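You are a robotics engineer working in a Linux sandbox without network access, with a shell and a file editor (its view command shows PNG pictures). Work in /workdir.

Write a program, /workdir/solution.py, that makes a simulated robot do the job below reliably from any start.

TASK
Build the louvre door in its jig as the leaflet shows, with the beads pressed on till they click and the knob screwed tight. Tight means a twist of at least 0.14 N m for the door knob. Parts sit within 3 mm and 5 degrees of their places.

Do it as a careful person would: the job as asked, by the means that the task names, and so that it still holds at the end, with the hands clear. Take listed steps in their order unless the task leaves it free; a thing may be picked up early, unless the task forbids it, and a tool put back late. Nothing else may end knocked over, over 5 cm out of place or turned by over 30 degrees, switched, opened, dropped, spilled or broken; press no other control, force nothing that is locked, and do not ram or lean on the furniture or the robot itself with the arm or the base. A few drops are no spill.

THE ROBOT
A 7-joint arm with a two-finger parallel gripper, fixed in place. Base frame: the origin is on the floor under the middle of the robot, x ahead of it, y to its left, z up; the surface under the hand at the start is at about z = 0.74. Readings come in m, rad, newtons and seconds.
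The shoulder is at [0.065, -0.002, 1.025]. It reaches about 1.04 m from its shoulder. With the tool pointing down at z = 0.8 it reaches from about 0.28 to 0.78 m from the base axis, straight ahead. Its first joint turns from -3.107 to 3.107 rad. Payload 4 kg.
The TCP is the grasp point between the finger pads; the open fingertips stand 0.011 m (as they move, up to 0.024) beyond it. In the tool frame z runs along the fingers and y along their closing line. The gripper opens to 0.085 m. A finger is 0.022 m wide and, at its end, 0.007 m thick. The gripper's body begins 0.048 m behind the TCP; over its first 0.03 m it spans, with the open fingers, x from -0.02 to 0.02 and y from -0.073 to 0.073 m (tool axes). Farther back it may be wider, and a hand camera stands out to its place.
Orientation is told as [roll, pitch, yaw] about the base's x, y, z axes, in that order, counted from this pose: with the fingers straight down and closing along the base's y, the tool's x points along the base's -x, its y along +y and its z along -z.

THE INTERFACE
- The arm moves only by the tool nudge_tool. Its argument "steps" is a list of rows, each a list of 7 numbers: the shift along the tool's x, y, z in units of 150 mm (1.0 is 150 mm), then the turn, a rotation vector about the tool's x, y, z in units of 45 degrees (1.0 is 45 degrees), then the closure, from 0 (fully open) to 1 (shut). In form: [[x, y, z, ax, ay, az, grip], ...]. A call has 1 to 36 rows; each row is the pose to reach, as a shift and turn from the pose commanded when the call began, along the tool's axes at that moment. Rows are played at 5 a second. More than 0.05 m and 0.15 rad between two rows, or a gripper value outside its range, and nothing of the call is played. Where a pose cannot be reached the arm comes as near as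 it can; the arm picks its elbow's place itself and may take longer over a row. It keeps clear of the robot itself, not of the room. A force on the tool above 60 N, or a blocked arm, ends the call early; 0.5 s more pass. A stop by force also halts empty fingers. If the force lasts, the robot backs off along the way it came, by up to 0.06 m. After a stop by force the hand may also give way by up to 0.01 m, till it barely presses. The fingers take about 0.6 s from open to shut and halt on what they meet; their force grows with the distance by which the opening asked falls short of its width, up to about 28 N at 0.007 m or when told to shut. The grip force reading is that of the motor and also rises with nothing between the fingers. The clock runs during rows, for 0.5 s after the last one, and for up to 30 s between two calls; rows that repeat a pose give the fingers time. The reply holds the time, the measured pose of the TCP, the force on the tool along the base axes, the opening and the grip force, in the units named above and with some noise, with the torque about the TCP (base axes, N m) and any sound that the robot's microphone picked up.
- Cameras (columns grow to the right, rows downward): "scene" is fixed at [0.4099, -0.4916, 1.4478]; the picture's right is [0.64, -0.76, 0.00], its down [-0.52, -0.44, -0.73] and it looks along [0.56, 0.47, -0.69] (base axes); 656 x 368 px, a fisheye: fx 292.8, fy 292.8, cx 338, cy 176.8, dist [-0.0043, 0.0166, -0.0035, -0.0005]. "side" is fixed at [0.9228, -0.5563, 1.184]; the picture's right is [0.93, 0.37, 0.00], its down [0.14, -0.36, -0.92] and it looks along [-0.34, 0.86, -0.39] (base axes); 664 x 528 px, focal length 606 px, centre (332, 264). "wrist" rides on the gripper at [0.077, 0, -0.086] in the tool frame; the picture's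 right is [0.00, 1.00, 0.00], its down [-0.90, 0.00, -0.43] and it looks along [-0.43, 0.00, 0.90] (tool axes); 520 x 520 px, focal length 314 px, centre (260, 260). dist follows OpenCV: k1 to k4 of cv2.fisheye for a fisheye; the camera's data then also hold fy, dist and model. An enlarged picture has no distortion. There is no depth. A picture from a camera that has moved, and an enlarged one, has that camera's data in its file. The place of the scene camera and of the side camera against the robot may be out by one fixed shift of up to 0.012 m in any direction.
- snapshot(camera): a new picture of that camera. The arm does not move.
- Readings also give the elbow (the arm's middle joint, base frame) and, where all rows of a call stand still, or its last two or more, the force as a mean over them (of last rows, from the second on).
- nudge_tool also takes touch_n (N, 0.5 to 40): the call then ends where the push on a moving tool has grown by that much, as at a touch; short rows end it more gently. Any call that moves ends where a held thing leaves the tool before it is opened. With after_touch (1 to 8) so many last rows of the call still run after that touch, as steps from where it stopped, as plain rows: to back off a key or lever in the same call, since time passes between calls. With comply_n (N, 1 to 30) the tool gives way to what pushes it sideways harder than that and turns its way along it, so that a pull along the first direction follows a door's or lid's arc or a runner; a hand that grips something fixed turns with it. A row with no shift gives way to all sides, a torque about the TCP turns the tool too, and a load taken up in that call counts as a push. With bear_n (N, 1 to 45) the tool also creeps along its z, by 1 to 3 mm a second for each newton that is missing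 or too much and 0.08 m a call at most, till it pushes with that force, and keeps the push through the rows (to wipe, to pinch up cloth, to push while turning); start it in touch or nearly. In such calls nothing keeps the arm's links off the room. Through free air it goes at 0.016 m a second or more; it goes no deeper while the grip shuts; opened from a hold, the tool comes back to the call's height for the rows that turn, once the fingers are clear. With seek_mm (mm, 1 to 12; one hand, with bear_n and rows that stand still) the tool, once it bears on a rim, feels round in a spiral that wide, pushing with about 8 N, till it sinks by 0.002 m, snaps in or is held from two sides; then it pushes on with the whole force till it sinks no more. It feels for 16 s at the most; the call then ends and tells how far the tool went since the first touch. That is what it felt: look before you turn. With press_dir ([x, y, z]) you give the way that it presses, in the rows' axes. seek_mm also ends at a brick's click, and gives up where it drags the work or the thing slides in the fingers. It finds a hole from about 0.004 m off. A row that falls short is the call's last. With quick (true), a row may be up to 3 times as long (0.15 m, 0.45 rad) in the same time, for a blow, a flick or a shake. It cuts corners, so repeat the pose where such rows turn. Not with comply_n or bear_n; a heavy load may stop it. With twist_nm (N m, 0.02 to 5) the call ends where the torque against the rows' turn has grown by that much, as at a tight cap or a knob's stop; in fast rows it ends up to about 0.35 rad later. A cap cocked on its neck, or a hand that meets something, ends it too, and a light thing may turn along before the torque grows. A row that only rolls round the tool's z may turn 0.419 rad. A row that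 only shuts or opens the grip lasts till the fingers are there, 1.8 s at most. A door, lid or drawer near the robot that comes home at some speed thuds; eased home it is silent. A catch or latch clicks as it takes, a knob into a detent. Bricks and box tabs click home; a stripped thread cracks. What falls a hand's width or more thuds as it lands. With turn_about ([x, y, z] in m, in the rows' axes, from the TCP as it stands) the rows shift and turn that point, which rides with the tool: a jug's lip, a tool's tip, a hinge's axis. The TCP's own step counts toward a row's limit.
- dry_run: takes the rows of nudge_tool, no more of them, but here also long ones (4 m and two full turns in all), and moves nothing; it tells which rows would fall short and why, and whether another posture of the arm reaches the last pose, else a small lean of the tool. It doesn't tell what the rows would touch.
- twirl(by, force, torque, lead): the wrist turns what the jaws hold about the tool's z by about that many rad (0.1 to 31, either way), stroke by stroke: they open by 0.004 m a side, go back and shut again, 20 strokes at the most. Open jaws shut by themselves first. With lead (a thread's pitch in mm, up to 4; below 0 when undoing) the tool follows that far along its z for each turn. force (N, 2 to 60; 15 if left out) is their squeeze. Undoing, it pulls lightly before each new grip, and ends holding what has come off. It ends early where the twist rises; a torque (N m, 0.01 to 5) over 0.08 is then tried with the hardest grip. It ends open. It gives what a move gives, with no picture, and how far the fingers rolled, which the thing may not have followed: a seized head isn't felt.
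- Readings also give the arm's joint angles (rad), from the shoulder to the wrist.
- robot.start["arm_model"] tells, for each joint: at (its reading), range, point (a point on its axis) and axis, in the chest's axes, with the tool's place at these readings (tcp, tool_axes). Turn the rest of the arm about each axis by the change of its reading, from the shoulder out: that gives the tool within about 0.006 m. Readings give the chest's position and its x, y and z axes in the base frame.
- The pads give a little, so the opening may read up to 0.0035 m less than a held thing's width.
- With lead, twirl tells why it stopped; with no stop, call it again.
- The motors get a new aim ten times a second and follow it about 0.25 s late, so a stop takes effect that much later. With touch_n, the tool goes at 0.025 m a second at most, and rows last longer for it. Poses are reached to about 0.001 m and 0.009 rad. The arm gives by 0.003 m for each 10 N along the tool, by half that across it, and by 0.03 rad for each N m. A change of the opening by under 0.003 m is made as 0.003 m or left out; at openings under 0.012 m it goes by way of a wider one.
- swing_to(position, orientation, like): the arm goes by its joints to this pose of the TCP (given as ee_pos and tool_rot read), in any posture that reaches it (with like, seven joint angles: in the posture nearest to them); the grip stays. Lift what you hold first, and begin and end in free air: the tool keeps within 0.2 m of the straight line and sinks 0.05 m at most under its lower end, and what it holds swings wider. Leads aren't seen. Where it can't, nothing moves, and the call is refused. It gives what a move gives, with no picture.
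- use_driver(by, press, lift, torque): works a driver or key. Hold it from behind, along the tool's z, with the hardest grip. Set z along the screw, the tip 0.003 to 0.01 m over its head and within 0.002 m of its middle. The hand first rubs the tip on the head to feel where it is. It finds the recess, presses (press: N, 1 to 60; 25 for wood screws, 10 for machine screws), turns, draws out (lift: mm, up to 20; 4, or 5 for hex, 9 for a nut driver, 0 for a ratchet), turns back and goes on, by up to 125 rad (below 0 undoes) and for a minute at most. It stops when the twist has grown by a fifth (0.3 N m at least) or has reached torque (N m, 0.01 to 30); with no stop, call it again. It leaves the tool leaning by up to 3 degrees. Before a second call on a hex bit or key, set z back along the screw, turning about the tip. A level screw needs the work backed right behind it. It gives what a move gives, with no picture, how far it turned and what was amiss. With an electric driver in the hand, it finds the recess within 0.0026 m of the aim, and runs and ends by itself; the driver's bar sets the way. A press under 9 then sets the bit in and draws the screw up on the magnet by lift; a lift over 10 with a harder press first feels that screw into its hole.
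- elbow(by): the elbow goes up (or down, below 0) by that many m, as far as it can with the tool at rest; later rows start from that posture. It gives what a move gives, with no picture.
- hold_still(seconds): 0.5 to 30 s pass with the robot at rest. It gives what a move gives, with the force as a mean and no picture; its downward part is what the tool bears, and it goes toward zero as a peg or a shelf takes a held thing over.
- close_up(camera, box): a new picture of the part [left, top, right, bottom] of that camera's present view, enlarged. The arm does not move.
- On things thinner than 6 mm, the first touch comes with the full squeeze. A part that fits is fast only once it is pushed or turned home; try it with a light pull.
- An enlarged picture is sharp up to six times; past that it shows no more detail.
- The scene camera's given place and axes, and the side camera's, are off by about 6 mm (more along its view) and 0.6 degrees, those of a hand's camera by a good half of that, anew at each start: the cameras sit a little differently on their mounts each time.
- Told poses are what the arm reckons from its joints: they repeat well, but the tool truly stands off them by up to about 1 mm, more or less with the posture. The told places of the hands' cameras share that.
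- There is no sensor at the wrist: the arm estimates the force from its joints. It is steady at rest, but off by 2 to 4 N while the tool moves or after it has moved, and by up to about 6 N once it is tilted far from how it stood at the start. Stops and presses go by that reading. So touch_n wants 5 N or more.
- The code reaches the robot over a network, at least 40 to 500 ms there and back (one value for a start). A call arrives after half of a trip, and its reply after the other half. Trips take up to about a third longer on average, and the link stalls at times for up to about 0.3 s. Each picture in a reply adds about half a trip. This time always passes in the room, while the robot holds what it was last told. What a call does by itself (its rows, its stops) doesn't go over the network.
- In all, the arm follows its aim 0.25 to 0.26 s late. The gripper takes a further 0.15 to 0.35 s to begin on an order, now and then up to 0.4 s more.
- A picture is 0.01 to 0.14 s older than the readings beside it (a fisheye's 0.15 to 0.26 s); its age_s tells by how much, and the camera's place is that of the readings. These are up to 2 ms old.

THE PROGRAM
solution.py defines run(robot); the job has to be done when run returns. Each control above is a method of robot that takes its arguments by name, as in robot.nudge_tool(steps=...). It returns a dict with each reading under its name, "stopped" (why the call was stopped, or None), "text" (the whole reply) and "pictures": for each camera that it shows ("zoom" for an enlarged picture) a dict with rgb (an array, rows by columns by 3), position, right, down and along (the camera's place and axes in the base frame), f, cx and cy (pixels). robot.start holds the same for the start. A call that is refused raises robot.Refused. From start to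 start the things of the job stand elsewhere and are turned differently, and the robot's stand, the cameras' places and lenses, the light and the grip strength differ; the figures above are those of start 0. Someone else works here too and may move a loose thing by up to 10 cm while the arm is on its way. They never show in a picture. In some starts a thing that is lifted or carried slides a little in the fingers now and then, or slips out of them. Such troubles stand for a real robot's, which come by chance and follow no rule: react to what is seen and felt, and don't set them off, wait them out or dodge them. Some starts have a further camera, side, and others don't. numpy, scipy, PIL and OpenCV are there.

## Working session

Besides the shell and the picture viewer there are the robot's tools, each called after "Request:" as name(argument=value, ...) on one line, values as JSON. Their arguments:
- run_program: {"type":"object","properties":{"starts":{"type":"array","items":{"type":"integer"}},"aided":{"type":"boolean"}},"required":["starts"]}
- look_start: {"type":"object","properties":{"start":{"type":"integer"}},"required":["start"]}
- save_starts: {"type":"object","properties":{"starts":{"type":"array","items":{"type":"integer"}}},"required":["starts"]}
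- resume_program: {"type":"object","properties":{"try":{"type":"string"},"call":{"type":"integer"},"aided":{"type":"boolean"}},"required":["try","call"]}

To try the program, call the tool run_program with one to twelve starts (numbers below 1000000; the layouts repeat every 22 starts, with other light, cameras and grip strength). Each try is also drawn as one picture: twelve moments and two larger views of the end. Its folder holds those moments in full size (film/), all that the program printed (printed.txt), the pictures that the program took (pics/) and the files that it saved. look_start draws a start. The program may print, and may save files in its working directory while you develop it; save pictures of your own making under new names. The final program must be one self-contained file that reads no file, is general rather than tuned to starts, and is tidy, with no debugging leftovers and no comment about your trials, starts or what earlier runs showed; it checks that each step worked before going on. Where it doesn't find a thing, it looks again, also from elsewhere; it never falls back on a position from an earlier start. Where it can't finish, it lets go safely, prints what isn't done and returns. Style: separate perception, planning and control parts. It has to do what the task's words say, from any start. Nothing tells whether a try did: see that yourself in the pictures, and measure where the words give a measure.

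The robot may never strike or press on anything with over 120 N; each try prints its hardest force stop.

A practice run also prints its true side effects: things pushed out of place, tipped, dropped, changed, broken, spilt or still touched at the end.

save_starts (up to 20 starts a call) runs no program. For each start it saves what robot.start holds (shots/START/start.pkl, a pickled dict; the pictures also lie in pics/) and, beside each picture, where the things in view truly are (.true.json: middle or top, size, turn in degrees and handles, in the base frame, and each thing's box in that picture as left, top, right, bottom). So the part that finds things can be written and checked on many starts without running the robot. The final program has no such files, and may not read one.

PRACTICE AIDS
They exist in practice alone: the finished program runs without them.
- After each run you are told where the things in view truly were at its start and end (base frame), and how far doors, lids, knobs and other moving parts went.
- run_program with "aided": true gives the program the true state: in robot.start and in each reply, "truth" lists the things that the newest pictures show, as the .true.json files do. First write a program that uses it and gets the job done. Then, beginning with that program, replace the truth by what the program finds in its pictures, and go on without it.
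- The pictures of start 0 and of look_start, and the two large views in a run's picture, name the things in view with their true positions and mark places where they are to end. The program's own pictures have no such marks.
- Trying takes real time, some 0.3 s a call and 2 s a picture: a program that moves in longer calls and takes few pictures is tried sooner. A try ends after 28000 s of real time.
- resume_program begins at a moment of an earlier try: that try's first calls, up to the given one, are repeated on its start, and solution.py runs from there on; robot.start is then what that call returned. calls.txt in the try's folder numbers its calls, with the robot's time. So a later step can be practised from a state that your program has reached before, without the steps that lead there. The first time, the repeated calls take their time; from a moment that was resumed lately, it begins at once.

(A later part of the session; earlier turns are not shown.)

```bash
cd /workdir; cat dev/src/30_planning.py dev/src/32_grips.py dev/src/40_control.py
```

```text
# ======================================================================================
# Planning
# ======================================================================================

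SHOULDER = np.array([60.0, 0.0, 1025.0])
UPPER_ARM, FOREARM, HAND = 420.8, 314.3, 309.5
DOWNWARD = turn(x=180)                  # the tool pointing down, its camera towards +x


def polar(pose):
    """A pose as azimuth, radius and height about the shoulder, the tool's lean (two numbers) and its twist."""
    away = pose[:3, 3] - SHOULDER
    axes = turn(z=-heading(away)) @ frame(axes=pose[:3, :3])
    hinge = np.cross((0, 0, -1), axes[:3, 2])
    lean = hinge / max(norm(hinge), 1e-9) * np.degrees(np.arctan2(norm(hinge), -axes[2, 2]))
    return np.array([heading(away), norm(away[:2]), pose[2, 3], *lean[:2], heading((turn(*-lean) @ axes)[:2, 0])])


def from_polar(values):
    azimuth, radius, height, lean_x, lean_y, twist = values
    return (shift(*SHOULDER[:2]) @ turn(z=azimuth) @ shift(radius, 0, height)
            @ turn(lean_x, lean_y) @ turn(z=twist) @ DOWNWARD)


def reachable(pose, slack=6.0):
    """Whether the arm gets there with its elbow up and no joint at its end."""
    wrist = pose[:3, 3] - HAND * pose[:3, 2] - SHOULDER
    distance = norm(wrist)
    if not 270 < distance < UPPER_ARM + FOREARM - slack or norm(wrist[:2]) < 215:
        return False
    bend = np.arccos((FOREARM ** 2 + distance ** 2 - UPPER_ARM ** 2) / (2 * FOREARM * distance))
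    forearm = turn(z=heading(wrist)) @ turn(y=np.degrees(bend - np.arcsin(wrist[2] / distance)))
    return forearm[:3, 0] @ pose[:3, 2] > np.cos(np.radians(114 - slack / 3)) and abs(polar(pose)[5]) < 150


def steps_between(start, end, length, angle):
    step = difference(start, end)
    return max(norm(step[:3]) / length, norm(step[3:]) / angle)


def straight(start, end, length, angle=5.0):
    """Poses along the straight way, without its start."""
    count = max(1, int(np.ceil(steps_between(start, end, length, angle))))
    return [start @ offset(difference(start, end) * k / count) for k in range(1, count + 1)]


def sweep(stations, length=42.0, angle=6.5):
    """Poses along the way through these polar stations, starting and ending gently."""
    fine = [a + (b - a) * t for a, b in zip(stations, stations[1:]) for t in np.arange(10) / 10] + [stations[-1]]
    poses = [from_polar(values) for values in fine]
    way = np.cumsum([0] + [steps_between(a, b, length, angle) + 1e-6 for a, b in zip(poses, poses[1:])])
    count = int(np.ceil(way[-1])) + 2
    pace = np.minimum(np.minimum(np.arange(1, count + 1), np.arange(count, 0, -1)) / 3 + 1 / 6, 1)
    marks = np.cumsum(pace) / pace.sum() * way[-1]
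    return [from_polar([np.interp(mark, way, column) for column in np.array(fine).T]) for mark in marks]


class World:
    """What is known to stand on the table."""

    def __init__(self):
        self.things = []
        self.fitted = {}                # those that are in the door, by their places
        self.table = None               # the corners of its top
        self.clutter = None             # places on it where something unknown stands

    def all(self, *shapes):
        return [thing for thing in self.things if thing.shape in shapes]

    def loose(self, *shapes):
        return [thing for thing in self.all(*shapes) if thing not in self.fitted.values()]

    def add(self, shape, pose):
        self.things.append(Thing(shape, pose))
        return self.things[-1]

    def bare(self, points):
        """How far these points keep from the table's edge and from the clutter, seen from above."""
        sides = ConvexHull(self.table).equations
        inside = -(points[:, :2] @ sides[:, :2].T + sides[:, 2]).max()
        return min(inside, cKDTree(self.clutter).query(points[:, :2])[0].min()) if inside > 0 else inside

    def clearance(self, points, ignore=(), table=True):
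        """How far these points keep from the table and the things on it (50 at the most)."""
        least = min(50.0, points[:, 2].min() - TABLE_Z) if table else 50.0
        for thing in self.things:
            if thing not in ignore:
                local = apply(inv(thing.pose), points)
                local = local[((local > thing.shape.low - least) & (local < thing.shape.high + least)).all(1)]
                if len(local):
                    least = min(least, thing.shape.distance(local).min())
        return least

    def route(self, start, twist, goal, body, ignore=()):
        """The lowest clear way for these points of the tool frame; `twist` is the last joint's angle."""
        first, last = polar(start), polar(goal)
        first[5] = twist + wrap(first[5] - twist)
        room = [self.clearance(apply(pose, body), ignore) for pose in (start, goal)]
        if room[1] < 1:
            raise Setback('the place to go to is taken')
        ways = [[first, last]]
        for lean, rise, radius in itertools.product((1, 0.5, 0), (0, 25, 60, 120, 200, 300), (1000, 620, 520, 420, 330)):
            top = max(first[2], last[2]) + rise
            turning = [np.r_[end[0], min(end[1], radius), top, lean * end[3:5], end[5]] for end in (first, last)]
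            ways.append([first, *turning, last])
        for detours in np.random.default_rng(0).uniform(-1, 1, (200, 2, 6)) * (12, 160, 80, 0, 0, 20) + (0, -90, 80, 0, 0, 0):
            ways.append([first, *([first, last] + detours), last])
        for margin, stations in itertools.product((14, 6, 2), ways):
            needed = min(margin, min(room) - 1.5)
            if all((abs(first[5]) > 145 or reachable(pose, 1)) and self.clearance(apply(pose, body), ignore) >= needed
                   for pose in sweep(stations, 20, 4)):
                return sweep(stations)
        raise Setback('no clear way')

    def viewpoint(self, target, distance, yaw, gap, lean=0.0, slant=10.0, tilt=0.0):
        """A clear tool pose from which the camera sees the target, `slant` degrees off the tool's axis."""
        azimuth = heading(target - SHOULDER)
        for more, farther, aside in itertools.product((0, 8, 16, 24, 32, 42, 52), (0, 50), (0, 180, 90, -90)):
            axes = turn(z=azimuth) @ turn(y=-lean - more) @ turn(z=yaw + aside - azimuth) @ turn(y=tilt) @ DOWNWARD
            ray = (distance + farther) * np.array([-np.sin(np.radians(slant)), 0, np.cos(np.radians(slant))])
            pose = shift(*target) @ axes @ shift(*-(ray + CAMERA_MOUNT[:3, 3]))
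            if reachable(pose, 12) and self.clearance(apply(pose, hand_points(gap))) > 18:
                return pose
        raise Setback('no place to look from')
# ---- grips ---------------------------------------------------------------------------

def upright(thing):
    return thing.pose[2, 2] > 0.97


def ready(thing):
    """Whether a part lies so that it can be taken for good; a bead that stands on its pins tips too easily."""
    return upright(thing) and (thing.shape is not BEAD or thing.position[2] > TABLE_Z + 9.5)


def stance(thing):
    """The frame in which a part is gripped (level under its middle, x along it), with its width and height there."""
    if ready(thing):
        return thing.pose, thing.shape.width, thing.shape.high[2]
    level = shift(*thing.position) @ turn(z=heading(thing.pose[:3, 2 if thing.shape in (PEG, KNOB) else 0]))
    corners = apply(inv(level) @ thing.pose, np.vstack(thing.shape.pieces))
    low, high = corners.min(0), corners.max(0)
    return level @ shift(*(low + high)[:2] / 2, low[2]), *(high - low)[1:]


class Grip:
    """A way to take a part: the tool's pose in the part's frame, and the opening to come in with."""

    def __init__(self, attitude, width, place, low, play, yaw, pitch, roll, skew):
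        self.width, self.opening = width, width + play
        axes = turn(x=roll) @ turn(z=yaw + skew) @ turn(y=pitch) @ DOWNWARD
        self.upper_tip = low + width * abs(axes[2, 1])
        middle = (low + self.upper_tip) / 2 + 11 * abs(axes[2, 0])
        tool = shift(place, 0, middle) @ axes @ shift(z=-fingertip(width))
        self.pose = inv(attitude) @ tool
        self.grasp = inv(tool) @ shift(place) @ turn(z=skew) @ shift(-place) @ attitude     # the part in the shut hand


class Hold:
    """How a kind of part is taken. The best values come first in each list."""

    def __init__(self, places, lows, plays, lift, yaws=(0, 180), pitches=(0, 10, 20)):
        self.places = places            # along the part
        self.lows = lows                # height of the fingertips over its underside
        self.plays = plays              # by how much the fingers open wider than the part
        self.lift, self.yaws, self.pitches = lift, yaws, pitches

    def grips(self, rough, lean):
        """(cost, arguments of Grip), the cheapest first.

        Rough grips only serve to move a part to a better spot; they roll by `lean` where they can.
        """
        def either(*sizes):
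            return sorted({sign * size for size in sizes for sign in (1, -1)})

        leans = itertools.product(either(*self.pitches), [0], [0])
        if rough:
            leans = itertools.product(either(*range(0, 71, 10)), either(0, 8, 16, 24), either(0, 12, 24))
        options = itertools.product(self.places, self.lows if rough else self.lows[:1], self.plays, self.yaws, leans)
        return sorted((abs(place) / 30 + self.lows.index(low) + 0.5 * self.plays.index(play)
                       + abs(pitch) / 12 + abs(roll - lean) / 5 + abs(skew) / 8, (place, low, play, yaw, pitch, roll, skew))
                      for place, low, play, yaw, (pitch, roll, skew) in options)


ALL_ROUND = tuple(range(0, 360, 45))
STILE_HOLD = Hold((0, -20, 20, -40, 40, -65, 65), (14, 6, 24), (20, 12, 5, 30), 45)
HOLDS = {KNOB_STILE: STILE_HOLD, PLAIN_STILE: STILE_HOLD,
         RAIL: Hold((0, -25, 25, -50, 50, -70, 70), (14, 6), (20, 10, 32), 45),
         PEG: Hold((0,), (30,), (14, 8), 35, ALL_ROUND),
         SLAT: Hold((0, -15, 15), (21,), (9, 7), 40),
         BEAD: Hold((-28, 28, -50, 50, -75, 75, -100, 100), (1.5, 3), (16, 9, 28), 30),
         KNOB: Hold((0,), (10,), (20, 10), 30, ALL_ROUND, [0])}
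BACK_OFF = 50.0                         # how far from a grip the hand stops for a last look
LEAD = 45.0                             # from how far a part is brought to its goal, at the most


def choose_grip(world, thing, goals=None):
    """The best (grip, goal) that takes a part to one of these poses; without goals, any grip that lifts it."""
    hold, best = HOLDS[thing.shape], (np.inf, None, None)
    level, width, height = stance(thing)
    attitude = inv(level) @ thing.pose
    for cost, arguments in hold.grips(goals is None, wrap(heading(attitude[1:3, 1]), 90) / 2):
        if cost > best[0]:
            break
        grip = Grip(attitude, width, *arguments)
        tool = thing.pose @ grip.pose
        if grip.upper_tip > 0.8 * height or not all(reachable(*place) for place in (
                [tool], [shift(z=hold.lift) @ tool, 2], [tool @ shift(z=-BACK_OFF)])):
            continue
        hand = hand_points(grip.opening)
        ways = [apply(tool @ shift(z=-back), hand) for back in (0, 12, 25, BACK_OFF)] + [apply(tool, hand_points(width))]
        room = min(world.clearance(np.vstack(ways), [thing]), thing.shape.distance(apply(grip.pose, hand)).min())
        if room < 0.6:
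            continue
        cost += 3 * ramp(room, 5, 1) + (polar(tool)[5] / 110) ** 2
        for goal in [None] if goals is None else goals:
            total = cost
            if goal is not None:
                there, over = goal @ grip.pose, goal @ shift(z=LEAD) @ grip.pose
                if not (reachable(there) and reachable(over)) or world.clearance(apply(there, hand_points(width)), [thing]) < 0:
                    continue
                total += (polar(there)[5] / 110) ** 2
            if total < best[0]:
                best = (total, grip, goal)
    return best[1:]


def table_spots(world, thing, grasp):
    """Poses on the bare table for a part, as high and as tilted as it is now; the handiest first."""
    tool, body = thing.pose @ inv(grasp), thing.shape.skin()
    options = []
    for azimuth, radius, twist in grid(range(-80, 101, 6), (640, 580, 520, 460, 700), (0, 30, -30, 60, -60, 90, -90)):
        pose = from_polar([azimuth, radius, tool[2, 3], 0, 0, 0]) @ inv(DOWNWARD)
        pose = pose @ turn(z=twist - heading(tool[:3, 1]) - 90) @ frame(axes=tool[:3, :3]) @ grasp
        outline = apply(pose, body)
        room = min(world.clearance(outline, [thing], table=False), world.bare(outline))
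        if room > 12:
            options.append((abs(radius - 620) / 60 + abs(twist) / 45 + (45 - min(room, 45)) / 6, len(options), pose))
    return [pose for _, _, pose in sorted(options)]


def rest_spots(world, thing):
    """Poses on the bead rest for a bead that leans as it does now."""
    attitude = inv(stance(thing)[0]) @ thing.pose
    poses = [rest.pose @ shift(0, y, 12.2) @ turn(z=yaw) @ attitude
             for rest in world.all(REST) for y in (0, 24, -24) for yaw in (0, 180)]
    body = BEAD.skin()
    return [pose for pose in poses if world.clearance(apply(pose, body), [thing, *world.all(REST)], table=False) > 8]


def choose_spot(world, thing, grip):
    """Where the hand can leave a part so as to take it anew in a better way."""
    for pose in rest_spots(world, thing) if thing.shape is BEAD else table_spots(world, thing, grip.grasp):
        there = pose @ inv(grip.grasp)
        if (reachable(there) and reachable(shift(z=25) @ there) and reachable(there @ shift(z=-BACK_OFF))
                and world.clearance(apply(there, hand_points(grip.width + 18)), [thing]) > 0.5):
            return pose
    raise Setback(f'no free spot for the {thing.shape.name}')
# ======================================================================================
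# Control
# ======================================================================================

class Arm:
    """Moves the tool to poses in the base frame, as the hand camera tells that frame."""

    def __init__(self, robot):
        self.robot, self.reply = robot, robot.start
        self.optics = Optics()
        self.bias = np.zeros(3)                 # what the camera's account adds to the tool's position
        self.accounts = []                      # for each picture, the tool's pose as read and as the camera tells it
        self.aim = self.pose                    # the pose last commanded
        self.closure = 1 - min(self.gap / FULL_GAP, 1)
        self.held = None                        # the part in the hand, with its pose in the tool frame
        self.heard = ''                         # the sounds since this was last cleared

    @property
    def pose(self):
        axes = Rotation.from_euler('xyz', self.reply['tool_rot']).as_matrix() @ np.diag([-1, 1, -1])
        return frame(1000 * np.asarray(self.reply['ee_pos']) + self.bias, axes)

    @property
    def gap(self):
        return 1000 * self.reply['finger_gap']

    @property
    def force(self):
        return np.asarray(self.reply.get('mean force', self.reply['force']), float)

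    @property
    def twist(self):
        return np.degrees(self.reply['joint angles'][6])

    def call(self, control, **arguments):
        try:
            reply = getattr(self.robot, control)(**arguments)
        except self.robot.Refused as refusal:
            raise Setback(f'the robot has refused: {refusal}') from refusal
        self.heard += str(reply.get('heard', ''))
        if 'ee_pos' in reply:
            self.reply = reply
        if self.held and (self.gap < 2.5 or 'left the tool' in str(reply.get('stopped'))):
            lost, self.held, self.aim = self.held, None, self.pose
            raise Dropped(lost.shape.name, apply(self.pose, lost.position))
        return reply

    def rows(self, poses):
        return [[*map(float, difference(self.aim, pose) / (150, 150, 150, 45, 45, 45)), float(self.closure)]
                for pose in poses]

    def play(self, poses, rest=1, **options):
        """Goes through the poses; False where the robot has stopped before the last of them."""
        poses = list(poses) + [poses[-1]] * rest
        while poses:
            count = 1
            while count < min(36, len(poses)) and norm(difference(self.aim, poses[count])[3:]) < 130:
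                count += 1
            self.call('nudge_tool', steps=self.rows(poses[:count]), **options)
            if self.reply['stopped'] or 'out of reach' in self.reply['text']:
                self.aim = self.stopping_place([self.aim] + poses[:count])
                return False
            self.aim, poses = poses[count - 1], poses[count:]
        return True

    def stopping_place(self, poses):
        """The pose that stays commanded after a call through these poses has been cut short."""
        row = re.search(r'row (\d+)', self.reply['stopped'] or '')
        if not row or "row's line" not in self.reply['stopped']:
            return self.pose
        end = min(int(row[1]), len(poses) - 1)
        while end > 1 and steps_between(poses[end - 1], poses[end], 0.1, 0.1) < 1:
            end -= 1
        step, gone = difference(poses[end - 1], poses[end]), difference(poses[end - 1], self.pose)
        return poses[end - 1] @ offset(step * (gone[:3] @ step[:3]) / max(step[:3] @ step[:3], 0.01))

    def line(self, goal, step=20.0, rest=1, **options):
        return self.play(straight(self.aim, goal, step), rest, **options)

    def touch(self, *goals, force=7.0, step=3.0):
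        """Goes slowly through these poses; True where it has met something on the way."""
        legs = zip((self.aim, *goals), goals)
        return not self.play([pose for a, b in legs for pose in straight(a, b, step, 1.5)], touch_n=force)

    def bear(self, force, seconds=2.4, **options):
        """Pushes straight down with this force; begins in touch."""
        self.play([self.aim] * int(5 * seconds), bear_n=force, press_dir=[float(-v) for v in self.aim[2, :3]], **options)
        self.aim = self.pose

    def twirl(self, angle):
        """Turns a thing on a thread of a millimetre's pitch, up to a twist safely over the 0.14 N m that count as tight."""
        reply = self.call('twirl', by=angle, force=25, torque=0.2, lead=float(np.sign(angle)))
        self.aim = self.pose
        return reply

    def travel(self, world, goal, ignore=()):
        """Goes to a pose by a clear way."""
        body = hand_points(self.gap)
        if self.held:
            body = np.vstack([body, apply(self.held.pose, self.held.shape.skin())])
        if not self.play(world.route(self.aim, self.twist, goal, body, ignore), rest=2):
            raise Setback('the arm was stopped on its way')
        self.arrive(goal)

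    def arrive(self, goal):
        """In free air, makes good what the tool's pose differs from the one thought to be commanded."""
        for _ in range(3):
            if steps_between(self.aim, self.pose, 1.1, 0.6) < 1:
                self.aim = self.aim @ offset(difference(self.aim, self.pose) / 4)
                return
            self.aim = self.pose
            if norm(self.force) > 15 or not self.line(goal, 5, rest=2):
                break
        if steps_between(self.aim, self.pose, 3, 1.5) > 1 or steps_between(self.aim, goal, 1, 1) > 1:
            raise Setback('the arm has not got there')

    def withdraw(self, goal):
        """Goes straight out of a contact, to a pose in free air."""
        self.line(goal, 12, rest=2)
        self.arrive(goal)

    def set_gap(self, gap):
        self.closure = float(np.clip(1 - gap / FULL_GAP, 0, 1))
        self.play([self.aim], rest=3)

    def look(self):
        view = View(self.call('snapshot', camera='wrist')['pictures']['wrist'], self.gap, self.optics)
        self.accounts.append((shift(*-self.bias) @ self.pose, view.told @ inv(CAMERA_MOUNT)))
        bias, displacement = reconcile(self.accounts)
        self.aim, self.bias = shift(*bias - self.bias) @ self.aim, bias
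        self.optics.mount = shift(*displacement) @ CAMERA_MOUNT
        return view

    def close_up(self, view, points, margin=12.0):
        """An enlarged picture of these points; `view` is a whole picture from the present pose."""
        points = np.atleast_2d(points)
        pixels, size = view.project(points), view.rgb.shape[0]
        half = np.clip(np.ptp(pixels, axis=0).max() / 2 + margin * view.scale(points).max(), size / 12, size / 2)
        middle = np.clip((pixels.min(0) + pixels.max(0)) / 2, half, size - half)
        corner, side = np.floor(middle - half).astype(int), int(2 * half)
        reply = self.call('close_up', camera='wrist', box=[int(v) for v in (*corner, *(corner + side))])
        return View(reply['pictures']['zoom'], self.gap, self.optics)
```

```bash
cd /workdir; cat dev/src/50_lookout.py dev/src/52_handler.py
```

```text
# ======================================================================================
# The job: looking
# ======================================================================================

LYING = (6, 6, 0.03, 0.005, 0.005, 3)   # how far a first guess may be off, for a thing that lies flat
KIT = (((RACK,), 1), (STILES, 2), ((RAIL,), 2), ((BEAD,), 2), ((BLOCK,), 1), ((REST,), 1), ((KNOB,), 1))


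class Lookout:
    """Moves the camera about and keeps the world up to date."""

    def __init__(self, arm, world):
        self.arm, self.world = arm, world
        self.surveys = 0

    def look_from(self, pose):
        self.arm.travel(self.world, pose)
        return self.arm.look()

    def look_at(self, target, distance, yaw=None, **options):
        yaw = heading(target - SHOULDER) if yaw is None else yaw
        return self.look_from(self.world.viewpoint(target, distance, yaw, self.arm.gap, **options))

    def look_round(self, target, distance):
        """Pictures of one spot from four sides."""
        outward = heading(target - SHOULDER)
        return [self.look_at(target, distance, outward + aside, slant=slant, tilt=tilt)
                for aside, slant, tilt in ((90, 12, 10), (0, 14, 0), (0, 2, -26), (-90, 12, 10))]

    def survey(self):
        """Pictures of the whole table, from an inner and an outer ring about the robot; other ones each time."""
        first, views, azimuths = np.clip(polar(self.arm.aim)[0], -70, 70) + 13 * (self.surveys % 3), [], []
        self.surveys += 1
        for way in (np.arange(first, 125, 30), np.arange(first - 30, -125, -30)):
            for azimuth in way:
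                views.append(self.look_from(from_polar([azimuth, 410, 1150, 0, -10, 0])))
                if shows_table(views[-1]):
                    azimuths.append(azimuth)
                elif azimuths:
                    break
        for azimuth in sorted(azimuths):
            views.append(self.look_from(from_polar([azimuth, 600, 1130, 0, -33, 0])))
        return views

    def find_the_kit(self):
        """Finds the table and what stands on it; returns the jig's pose."""
        world, views = self.world, self.survey()
        self.arm.optics.table_colour = table_colour(views)
        if self.arm.optics.table_colour is None:
            raise Setback('the table is not in view')
        world.table = table_outline(views)
        world.things = [Thing(LEAFLET, pose) for pose in search(views, LEAFLET_PATTERN, 1, world.table)]
        found = search(views, JIG_PATTERN, 1, world.table, world.things)
        if not found:
            raise Setback('the jig is not in view')
        facing_away = found[0][:3, 1] @ (found[0][:3, 3] - SHOULDER) > 0
        jig = self.gauge(found[0] @ shift(z=BOARD) @ turn(z=0 if facing_away else 180))
        world.add(JIG, jig)
        world.add(FENCES, jig)
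        if not self.take_stock(views):
            self.take_stock(self.survey())
        return jig

    def gauge(self, jig):
        """Calibrates the camera on the empty jig; returns the jig's exact pose."""
        yaw = heading(jig[:3, 1])
        views = [self.look_at(apply(jig, (x, y, 10)), distance, yaw + more, lean=lean, slant=slant)
                 for x, y, distance, more, lean, slant in ((0, 70, 330, 0, 22, 10), (-158, 100, 160, 90, 0, 10),
                                                           (0, 0, 330, 90, 0, 20), (0, 0, 400, 0, 0, 8),
                                                           (158, -100, 150, 0, 0, 10), (0, 0, 330, -90, 0, 20))]
        jig, error = calibrate(views, jig)
        if error > 0.6:
            self.arm.optics.mount_error = np.eye(4)
            raise Setback('the jig cannot be made out')
        return jig

    def take_stock(self, views):
        """Adds what a survey shows of the things that are still missing; True if none is missing then."""
        world = self.world
        for (shape, *alike), count in KIT:
            for pose in self.matches(views, shape, count - len(world.all(shape, *alike)), world.things):
                holder = world.add(shape, pose)
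                part, places = CONTENTS.get(shape, (None, ()))
                for place in places:
                    world.add(part, holder.pose @ place)
        world.clutter = clutter(views, world.table, world.things)
        return all(len(world.all(*shapes)) == count for shapes, count in KIT)

    def matches(self, views, shape, count, known, near=None):
        """Rough poses of things of this shape; a bead is taken to be as high as on its rest."""
        poses = search(views, PATTERNS[shape], count, self.world.table, known, near)
        return [pose @ shift(z=12 if shape is BEAD else 0) for pose in poses]

    def nearest_match(self, view, thing, unsure):
        """The rough pose at which a picture shows the thing, leaving out all but the `unsure` things."""
        known = [other for other in self.world.things if other not in unsure]
        poses = self.matches([view], thing.shape, 2, known, thing.position)
        return min(poses, key=lambda pose: norm(pose[:3, 3] - thing.position), default=None)

    def locate(self, thing):
        """Looks at a loose part or the peg block from near by; corrects its pose and those of moved neighbours."""
        world, near = self.world, 2.4 * max(thing.shape.high[0], 80)
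        if thing.shape in (SLAT, PEG):
            for tilt, slant in ((0, 22), (-18, -4)):
                self.look_at(thing.position, 300, slant=slant, tilt=tilt)
            raise RuntimeError('stray')
        for distance, aside in ((near, 0), (400, 0), (near, 60), (400, -60)):
            view = self.look_at(thing.position, distance, heading(thing.position - SHOULDER) + aside, slant=12)
            moved = [other for other in world.loose(*STILES, RAIL, BEAD, KNOB) if other is not thing and has_gone(view, other)]
            pose = self.nearest_match(view, thing, [thing, *moved, *(world.loose(PEG) if thing.shape is BLOCK else ())])
            if pose is not None and self.make_out(view, thing, pose):
                while moved:
                    pose = self.nearest_match(view, moved[-1], moved)
                    neighbour = moved.pop()
                    neighbour.pose = neighbour.pose if pose is None else pose
                return
        world.things.remove(thing)
        raise Setback(f'the {thing.shape.name} is not to be seen')

    def make_out(self, view, thing, pose):
        """Gives the thing the exact pose near this rough one; False where the pictures do not bear it out."""
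        views, freedom = [view], LYING
        if thing.shape is BEAD:
            outward = heading(pose[:3, 3] - SHOULDER)
            across = outward + wrap(heading(pose[:3, 0]) + 90 - outward, 180)
            views = [self.look_at(pose[:3, 3], 240, across, slant=slant, tilt=tilt) for slant, tilt in ((22, 0), (-4, -18))]
            freedom = (4, 4, 0.02, 0.05, 0.01, 2)
        if thing.shape is KNOB:
            views = [self.arm.close_up(view, pose[:3, 3], margin=50)]
        guesses = [guess for guess in ways_to_lie(thing.shape, pose) if guess.shape.name not in self.world.fitted]
        fit = best_fit(views, guesses, freedom, screens=self.world.all(LEAFLET))
        if fit.support() < 0.55 or fit.shape.spots and fit.support(NOTCH, SPOT) < 0.6:
            return False
        thing.shape, thing.pose, thing.astray = fit.shape, fit.pose, False
        return True

    def locate_pegs(self):
        """Takes a close look at the peg block, and sets the pegs in its holes."""
        block = self.world.all(BLOCK)[0]
        self.locate(block)
        for peg, place in zip(self.world.all(PEG), CONTENTS[BLOCK][1]):
            peg.pose = block.pose @ place
# ======================================================================================
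# The job: taking, carrying and leaving parts
# ======================================================================================

IN_HAND = (3, 0.3, 2, 0.4, 3, 0.3)      # how far a part may sit off its planned place in the hand
GAUGED = (3, 0.3, 0.05, 0.1, 0.01, 0.3)  # the same once its height and pitch have been felt
UNTILTED = (3, 1, 2, 0.01, 0.01, 0.01)  # the same for a part whose tilt does not show


class Handler:
    """Takes parts up, brings them somewhere and lets go of them."""

    def __init__(self, arm, world, lookout):
        self.arm, self.world, self.lookout = arm, world, lookout
        self.taken = None               # the part last taken, at the pose where it lay

    @property
    def part_pose(self):
        return self.arm.pose @ self.arm.held.pose

    def tool_for(self, part_pose):
        return part_pose @ inv(self.arm.held.pose)

    def fetch(self, thing, goals):
        """Takes a part so that it can be set at one of these poses, and returns that one."""
        for _ in range(4):
            grip, goal = choose_grip(self.world, thing, goals) if ready(thing) else (None, None)
            if grip:
                self.take(thing, grip)
                return goal
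            grip, _ = choose_grip(self.world, thing)
            if not grip or thing.shape in (SLAT, PEG):
                break
            spot = choose_spot(self.world, thing, grip)
            self.take(thing, grip)
            self.leave(spot)
            self.lookout.locate(thing)
        raise Setback(f'no way to take the {thing.shape.name}')

    def last_look(self, thing):
        """Checks from just over a part that it still lies as it did, and corrects its pose."""
        views, freedom, above = [self.arm.look()], (3, 3, 0.2, 0.05, 0.05, 1.5), -np.inf
        if thing.shape in (PEG, KNOB):
            views.append(self.arm.close_up(views[0], apply(thing.pose, np.vstack(thing.shape.solids))))
            freedom = (2, 2, 0.05, 0.05, 0.05, 0.001)
        if thing.shape is PEG:
            freedom, above = (1, 1, 0.05, 1.5, 1.5, 0.001), 15
        for x, y in ((0, 0), *ring(4, 4)):
            fit = Fit(views, thing.shape, thing.pose @ shift(x, y), freedom, 3, self.world.all(LEAFLET), above=above)
            if fit.support() > 0.6:
                thing.pose = fit.pose
                return
        raise Setback(f'the {thing.shape.name} is no longer where it was')

    def take(self, thing, grip):
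        arm, shape = self.arm, thing.shape
        arm.set_gap(grip.opening)
        arm.travel(self.world, thing.pose @ grip.pose @ shift(z=-BACK_OFF))
        thing.astray = True
        self.last_look(thing)
        tool = thing.pose @ grip.pose
        if arm.touch(tool @ shift(z=20 - BACK_OFF), tool, force=9, step=5) or difference(tool, arm.pose)[2] < -2.5:
            arm.withdraw(tool @ shift(z=-BACK_OFF))
            raise Setback(f'something is in the way at the {shape.name}')
        arm.set_gap(0)
        if not -3 < arm.gap - grip.width < 6:
            arm.set_gap(grip.opening)
            arm.withdraw(tool @ shift(z=-BACK_OFF))
            raise Setback(f'the fingers have missed the {shape.name}')
        self.world.things.remove(thing)
        self.taken, thing.astray = thing, False
        arm.held = Thing(shape, grip.grasp)
        arm.line(shift(z=HOLDS[shape].lift) @ arm.aim, 8)

    def lose(self, position):
        """Notes that the part has fallen from this position."""
        self.taken.pose, self.taken.astray = frame((*position[:2], TABLE_Z), self.taken.pose[:3, :3]), True
        self.world.things.append(self.taken)

    def hover(self, part_pose, *marks, freedom=IN_HAND):
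        """Brings the part to a pose and checks its place in the hand; returns pictures, with close-ups of the marks."""
        arm = self.arm
        arm.travel(self.world, self.tool_for(part_pose))
        views = [arm.look()]
        views += [arm.close_up(views[0], points) for points in marks]
        pivot = inv(arm.held.pose)[:3, 3] - (0, 0, 12)
        best = None
        for down, pitch in grid((0, 5, 10) if freedom[2] > 1 else [0], (0, -5, 5, -10, 10) if freedom[4] > 1 else [0]):
            guess = views[0].hand @ arm.held.pose @ shift(*pivot - (0, 0, down)) @ turn(y=pitch) @ shift(*-pivot)
            fit = Fit(views, arm.held.shape, guess, freedom, reach=3, pivot=pivot)
            best = fit if best is None or fit.support() > best.support() + 0.03 else best
            if best.support() > 0.8:
                break
        if best.support() < 0.5:
            raise Setback(f'the {arm.held.shape.name} does not sit as it should in the fingers')
        arm.held.pose = inv(views[0].hand) @ best.pose
        return views

    def stand_on(self, pose):
        """Stands the part on a level surface for a moment, which levels it in the fingers and tells its height there."""
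        arm = self.arm
        arm.travel(self.world, self.tool_for(shift(z=18) @ pose))
        touched = arm.touch(self.tool_for(shift(z=-12) @ pose), force=8)
        step = difference(pose, self.part_pose)
        if touched:
            arm.held.pose = inv(arm.pose) @ pose @ offset(step * (1, 1, 0, 1, 0, 1))
        arm.line(shift(z=15) @ arm.aim)
        if not touched:
            raise Setback(f'the {arm.held.shape.name} does not sit as it should in the fingers')

    def hand_over(self):
        """Counts the part among the things on the table again, as astray until it has been checked."""
        thing = self.taken
        thing.pose, thing.astray, self.arm.held = self.part_pose, True, None
        self.world.things.append(thing)
        return thing

    def let_go(self, play=12, rise=BACK_OFF):
        """Opens the hand and draws it back."""
        arm, thing = self.arm, self.hand_over()
        arm.set_gap(arm.gap + play)
        arm.withdraw(arm.aim @ shift(z=-rise))
        return thing

    def leave(self, spot):
        """Sets the part down."""
        self.arm.travel(self.world, self.tool_for(shift(z=25) @ spot))
        self.arm.touch(self.tool_for(shift(z=-35) @ spot), force=6)
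        self.let_go(min(18, self.arm.gap))

    def upright_at(self, point, gap):
        """The tool pointing down, turned as it is now, with its fingertips at this point."""
        return shift(*point) @ turn(z=heading(self.arm.aim[:3, 1]) + 90) @ DOWNWARD @ shift(z=-fingertip(gap))

    def press(self, point, force, over=25):
        """Presses on a point with the shut fingertips, coming from `over` it; returns how far above it they end."""
        arm, tool = self.arm, self.upright_at(point, 0)
        arm.set_gap(0)
        arm.line(shift(z=over) @ tool)
        if arm.touch(shift(z=-12) @ tool) and force:
            arm.bear(force)
        height = arm.pose[2, 3] - tool[2, 3]
        arm.withdraw(shift(z=over) @ tool)
        return height
```

```bash
cd /workdir; cat dev/src/54_builder.py; ls dev dev/tails 2>/dev/null; cat dev/build.py
```

```text
# ======================================================================================
# The job: the leaflet's steps
# ======================================================================================

ATTEMPTS = 7


def both_ways(pose):
    return [pose, pose @ turn(z=180)]


def all_round(pose):
    return [pose @ turn(z=yaw) for yaw in ALL_ROUND]


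class Builder:
    """Builds the door step by step."""

    def __init__(self, robot):
        self.arm, self.world = Arm(robot), World()
        self.lookout = Lookout(self.arm, self.world)
        self.handler = Handler(self.arm, self.world, self.lookout)
        self.jig = None
        self.goal = None                # where the part in the hand is to go

    def steps(self):
        """The job as (name, method, arguments)."""
        return [('finding the kit', self.begin), ('first stile', self.stile), ('second stile', self.stile),
                ('left rail', self.rail, -1), ('right rail', self.rail, 1),
                *[(f'peg {k + 1}', self.peg, *corner) for k, corner in enumerate(itertools.product((-1, 1), (-1, 1)))],
                *[(f'slat {k + 1}', self.slat, k) for k in range(len(SLOT_X))],
                ('far bead', self.bead, PLAIN_STILE), ('near bead', self.bead, KNOB_STILE),
                ('knob', self.knob), ('tightening the knob', self.tighten)]

    def build(self):
        steps = self.steps()
        while steps and self.attempt(*steps[0]):
            steps.pop(0)
        self.attempt('clearing off', self.clear_off)
        print('Not done: ' + ', '.join(name for name, *_ in steps) if steps else 'The door is built.')

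    def attempt(self, name, step, *arguments):
        """Tries a step until it has worked. A part that will not go in is put back and taken anew."""
        for count in range(ATTEMPTS):
            try:
                if self.arm.held and (self.goal is None or count % 3 == 0):
                    self.handler.leave(self.handler.taken.pose)
                step(*arguments)
                return True
            except Setback as setback:
                print(f'{name}: {setback}')
                if isinstance(setback, Dropped):
                    self.handler.lose(setback.position)
        return False

    def begin(self):
        self.jig = self.lookout.find_the_kit()

    def clear_off(self):
        if self.arm.held:
            self.arm.touch(shift(z=-150) @ self.arm.aim)
            self.handler.let_go()
        self.arm.set_gap(FULL_GAP / 2)
        if self.jig is not None:
            self.lookout.look_at(self.jig[:3, 3], 300)

    # ---- what the steps share --------------------------------------------------------

    def fetch(self, shapes, goals):
        """Takes a part of these shapes, unless one is in the hand; returns the pose among goals(part) that it goes to."""
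        if not self.arm.held:
            self.goal = None
            if not self.world.loose(*shapes):
                self.lookout.take_stock(self.lookout.survey())
            if not self.world.loose(*shapes):
                raise Setback(f'no {shapes[0].name} is to be found')
            thing = min(self.world.loose(*shapes), key=lambda thing: (
                thing.tries - 1.5 * thing.astray, norm(thing.position - (SHOULDER + self.jig[:3, 3]) / 2)))
            thing.tries += 1
            if thing.astray or thing.shape not in (SLAT, PEG):
                self.lookout.locate(thing)
            self.goal = self.handler.fetch(thing, goals(thing))
        return self.goal.copy()

    def lower(self, *part_poses, **options):
        """Moves the held part slowly through these poses; True where it has met something."""
        return self.arm.touch(*map(self.handler.tool_for, part_poses), **options)

    def end_first(self, entry, half, dip):
        """Lets a bar into a gap that it only just fits: one end goes in and up to its wall, then the other."""
        tilt = turn(y=np.degrees(dip / half))
        return self.lower(entry @ shift(-1.5, 0, 7) @ tilt, entry @ shift(-1.5) @ tilt,
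                          entry @ shift(1.3) @ tilt, entry @ shift(1.3, 0, -dip), force=14, step=1.5)

    def height_over(self, goal):
        return difference(goal, self.handler.part_pose)[2]

    def settle(self, goal, within):
        """Sees to it that the held part is down to within so much of its goal, feeling round for it if need be."""
        for options in ({}, {'seek_mm': 4}):
            if self.height_over(goal) > within:
                self.arm.bear(12, **options)
        if self.height_over(goal) > within:
            self.back_out(goal)

    def back_out(self, goal):
        self.arm.withdraw(shift(*30 * goal[:3, 2]) @ self.arm.aim)
        raise Setback(f'the {self.arm.held.shape.name} does not go in')

    def confirm(self, thing, goal):
        """Checks by a picture that a part which has been let go lies at its goal."""
        fit = Fit([self.arm.look()], thing.shape, goal, (1, 1, 0.3, 0.1, 0.1, 0.3), reach=2.5)
        if fit.support() < 0.6 or (abs(difference(goal, fit.pose)) > (2.5, 1.7, 2, 2, 1, 1)).any():
            raise Setback(f'the {thing.shape.name} does not lie as it should')

    def accept(self, place, thing, pose):
        self.world.fitted[place], thing.pose, thing.astray = thing, pose, False

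    def sight(self, views, thing):
        """Corrects the pose of a stile or rail in the door by these pictures."""
        screens = [*self.world.all(PEG, BEAD), Thing(self.arm.held.shape, self.handler.part_pose)]
        fit = Fit(views, thing.shape, thing.pose, (1, 1, 0.02, 0.003, 0.003, 0.3), reach=2.5, screens=screens)
        if fit.support() > 0.5 and steps_between(thing.pose, fit.pose, 2.4, 1.5) < 1:
            thing.pose = fit.pose

    # ---- the steps -------------------------------------------------------------------

    def stile(self):
        goal = self.fetch(STILES, lambda thing: [self.jig @ shift(y=-STILE_Y * slot_side(thing.shape))])
        self.handler.hover(goal @ shift(z=22))
        outward = -slot_side(self.arm.held.shape)
        self.lower(goal @ shift(z=16), goal @ shift(z=5), goal @ shift(0, outward, 4.5), goal @ shift(0, outward, -7), force=12)
        self.settle(goal, 1.8)
        thing = self.handler.let_go()
        self.confirm(thing, goal)
        self.accept(thing.shape.name, thing, goal)

    def rail(self, side):
        goal = self.fetch([RAIL], lambda _: both_ways(self.jig @ shift(side * RAIL_X) @ turn(z=90)))
        self.handler.hover(goal @ shift(z=38))
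        outward = shift(*self.jig[:3, 0] * side * 1.2)
        self.end_first(outward @ goal @ shift(z=15), 66, 3.2)
        self.lower(outward @ goal @ shift(z=9), goal @ shift(z=5), goal @ shift(z=-8), force=14)
        self.settle(goal, 1.8)
        thing = self.handler.let_go()
        self.confirm(thing, goal)
        self.accept(('rail', side), thing, goal)

    def peg(self, x, y):
        if not any(peg.tries for peg in self.world.all(PEG)):
            self.lookout.locate_pegs()
        rail, corner = self.world.fitted['rail', x], self.jig @ shift(x * RAIL_X, y * STILE_Y)
        goal = self.fetch([PEG], lambda _: all_round(corner @ shift(z=3)))
        self.sight(self.handler.hover(goal @ shift(z=41), apply(corner, [(0, 0, 30), (0, 0, 55)])), rail)
        goal[:3, 3] = min(apply(rail.pose, grid((-STILE_Y, STILE_Y), [0], [0])), key=lambda hole: norm(hole - corner[:3, 3]))
        self.lower(goal @ shift(z=38), goal @ shift(z=3), force=12, step=2)
        self.settle(goal, 25)
        out = max(self.height_over(goal), 3)
        thing = self.handler.let_go(rise=out + 20)
        if not any(abs(self.handler.press(apply(goal, (0, 0, 42)), force, out + 15)) < 2 for force in (25, 45)):
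            raise Setback('the peg does not go home')
        self.accept(('peg', x, y), thing, goal)

    def slat(self, index):
        slot = self.jig @ shift(SLOT_X[index], 0, 30) @ turn(y=45) @ turn(z=90)
        depth = 19.5 if index < len(SLOT_X) - 1 else 8      # the rail keeps the hand from going deep into the last one
        mouth = self.fetch([SLAT], lambda _: both_ways(slot @ shift(z=-depth))) @ shift(z=depth)
        self.handler.stand_on(self.jig @ shift(RAIL_X, 0, 30) @ turn(z=heading((inv(self.jig) @ mouth)[:3, 0])))
        self.handler.hover(mouth @ shift(-16 * np.sign(inv(self.arm.held.pose)[0, 0]), 0, 22), freedom=GAUGED)
        self.end_first(mouth @ shift(z=0.5), 73.5, 5)
        self.lower(mouth @ shift(z=-depth), force=10)
        if self.height_over(mouth) > -6:
            self.back_out(mouth)
        thing, goal = self.handler.let_go(6), mouth @ shift(z=-SLOT_DEPTH)
        self.confirm(thing, goal)
        if self.push_slat(goal) > 2.5:
            raise Setback('the slat does not go home')
        self.accept(('slat', index), thing, goal)

    def push_slat(self, goal):
        """Pushes a slat down its slots with the shut fingers; returns by how much it still stands out."""
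        arm, top = self.arm, goal @ shift(z=30)
        axes = turn(*-25 * self.jig[:3, 1]) @ frame(axes=arm.aim[:3, :3])
        far, near, home = (shift(*apply(top, (0, 0, back)) + (0, 0, 1)) @ axes @ shift(z=-fingertip(0)) for back in (45, 28, 0.5))
        arm.set_gap(0)
        arm.line(far)
        arm.touch(near, home, force=10, step=5)
        short = (arm.pose[:3, 3] - home[:3, 3]) @ top[:3, 2]
        arm.withdraw(far)
        return short

    def bead(self, shape):
        stile, side = self.world.fitted[shape.name], slot_side(shape)
        seat = inv(stile.pose) @ self.fetch([BEAD], lambda _: both_ways(stile.pose @ shift(0, side * PIN_Y, 30)))
        self.sight(self.handler.hover(stile.pose @ shift(0, -24 * side, 32) @ seat), stile)
        goal, self.arm.heard = stile.pose @ seat, ''
        self.arm.line(self.handler.tool_for(goal @ shift(z=30)))
        self.lower(goal @ shift(z=12), goal @ shift(z=-8), force=10, step=1.5)
        self.settle(goal, 4)
        thing = self.handler.let_go()
        self.confirm(thing, goal)
        for x, force in ((0, 30), (0, 45), (-PIN_X, 45), (PIN_X, 45)):
            if 'snap' not in self.arm.heard:
                self.handler.press(apply(goal, (x, 0, 8)), force)
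        if 'snap' not in self.arm.heard:
            raise Setback('the bead has not clicked')
        self.accept(('bead', side), thing, goal)

    def knob(self):
        stud = self.world.fitted[KNOB_STILE.name].pose @ shift(0, STUD_Y, 30)
        goal = self.fetch([KNOB], lambda _: all_round(stud @ shift(z=6))) @ shift(z=-6)
        self.handler.hover(goal @ shift(z=35), apply(goal, [(0, 0, 0), (0, 0, 60)]), freedom=UNTILTED)
        self.lower(goal @ shift(z=20), goal @ shift(z=-5), force=7, step=2)
        self.settle(goal, 9.5)
        self.accept('knob', self.handler.hand_over(), goal)

    def tighten(self):
        arm, knob = self.arm, self.world.fitted['knob']
        tight = any('torque asked' in self.screw(knob, 31) for _ in range(5))
        height = self.handler.press(apply(knob.pose, (0, 0, 32)), 0)
        if tight and height > 1.5:          # it has jammed on its way down
            self.screw(knob, -2 * np.pi * np.clip(7 - height, 1, 2))
        if abs(height) > 1.5 or not tight:
            raise Setback('the knob is not screwed down')

    def screw(self, knob, angle):
        """Turns the knob on its stud, with the fingertips just clear of the bead; returns why the turning has ended."""
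        arm, tool = self.arm, self.handler.upright_at(apply(knob.pose, (0, 0, 14)), KNOB.width)
        arm.set_gap(KNOB.width + 16)
        ending = 'blocked' if arm.touch(tool, force=10, step=5) else str(arm.twirl(angle)['stopped'])
        arm.set_gap(KNOB.width + 16)
        arm.withdraw(shift(z=45) @ arm.aim)
        return ending


def run(robot):
    Builder(robot).build()
dev:
build.py
lib0.py
prog.py
src
sub.py
tails
tr.sh
truth.py
viz.py

dev/tails:
cal0.py
drop.py
log.py
small.py
survey0.py
t1.py
trace.py
x1.py
x2.py
x4.py
import sys,glob,pickle,base64,zlib
src=''.join(open(f).read().rstrip('\n')+'\n\n\n' for f in sorted(glob.glob('/workdir/dev/src/*.py')))
src=src.rstrip('\n')+'\n'
open('/workdir/dev/prog.py','w').write(src)
for t in sys.argv[1:]:
    if t.startswith('resume:'):
        _,run,step=t.split(':'); C=pickle.load(open(f'/workdir/runs/{run}/ckpt.pkl','rb'))
        c=[c for c in C if c['step']==int(step)][0]; print('resume at call',c['calls'])
        src+=f"\nimport base64,zlib\nRESUME=pickle.loads(zlib.decompress(base64.b64decode({base64.b64encode(zlib.compress(pickle.dumps(c)))!r})))\n"
    else: src+='\n\n'+open(f'/workdir/dev/tails/{t}.py').read()
open('/workdir/solution.py','w').write(src)
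compile(src,'solution.py','exec'); print('built',len(src.splitlines()),'lines')
```

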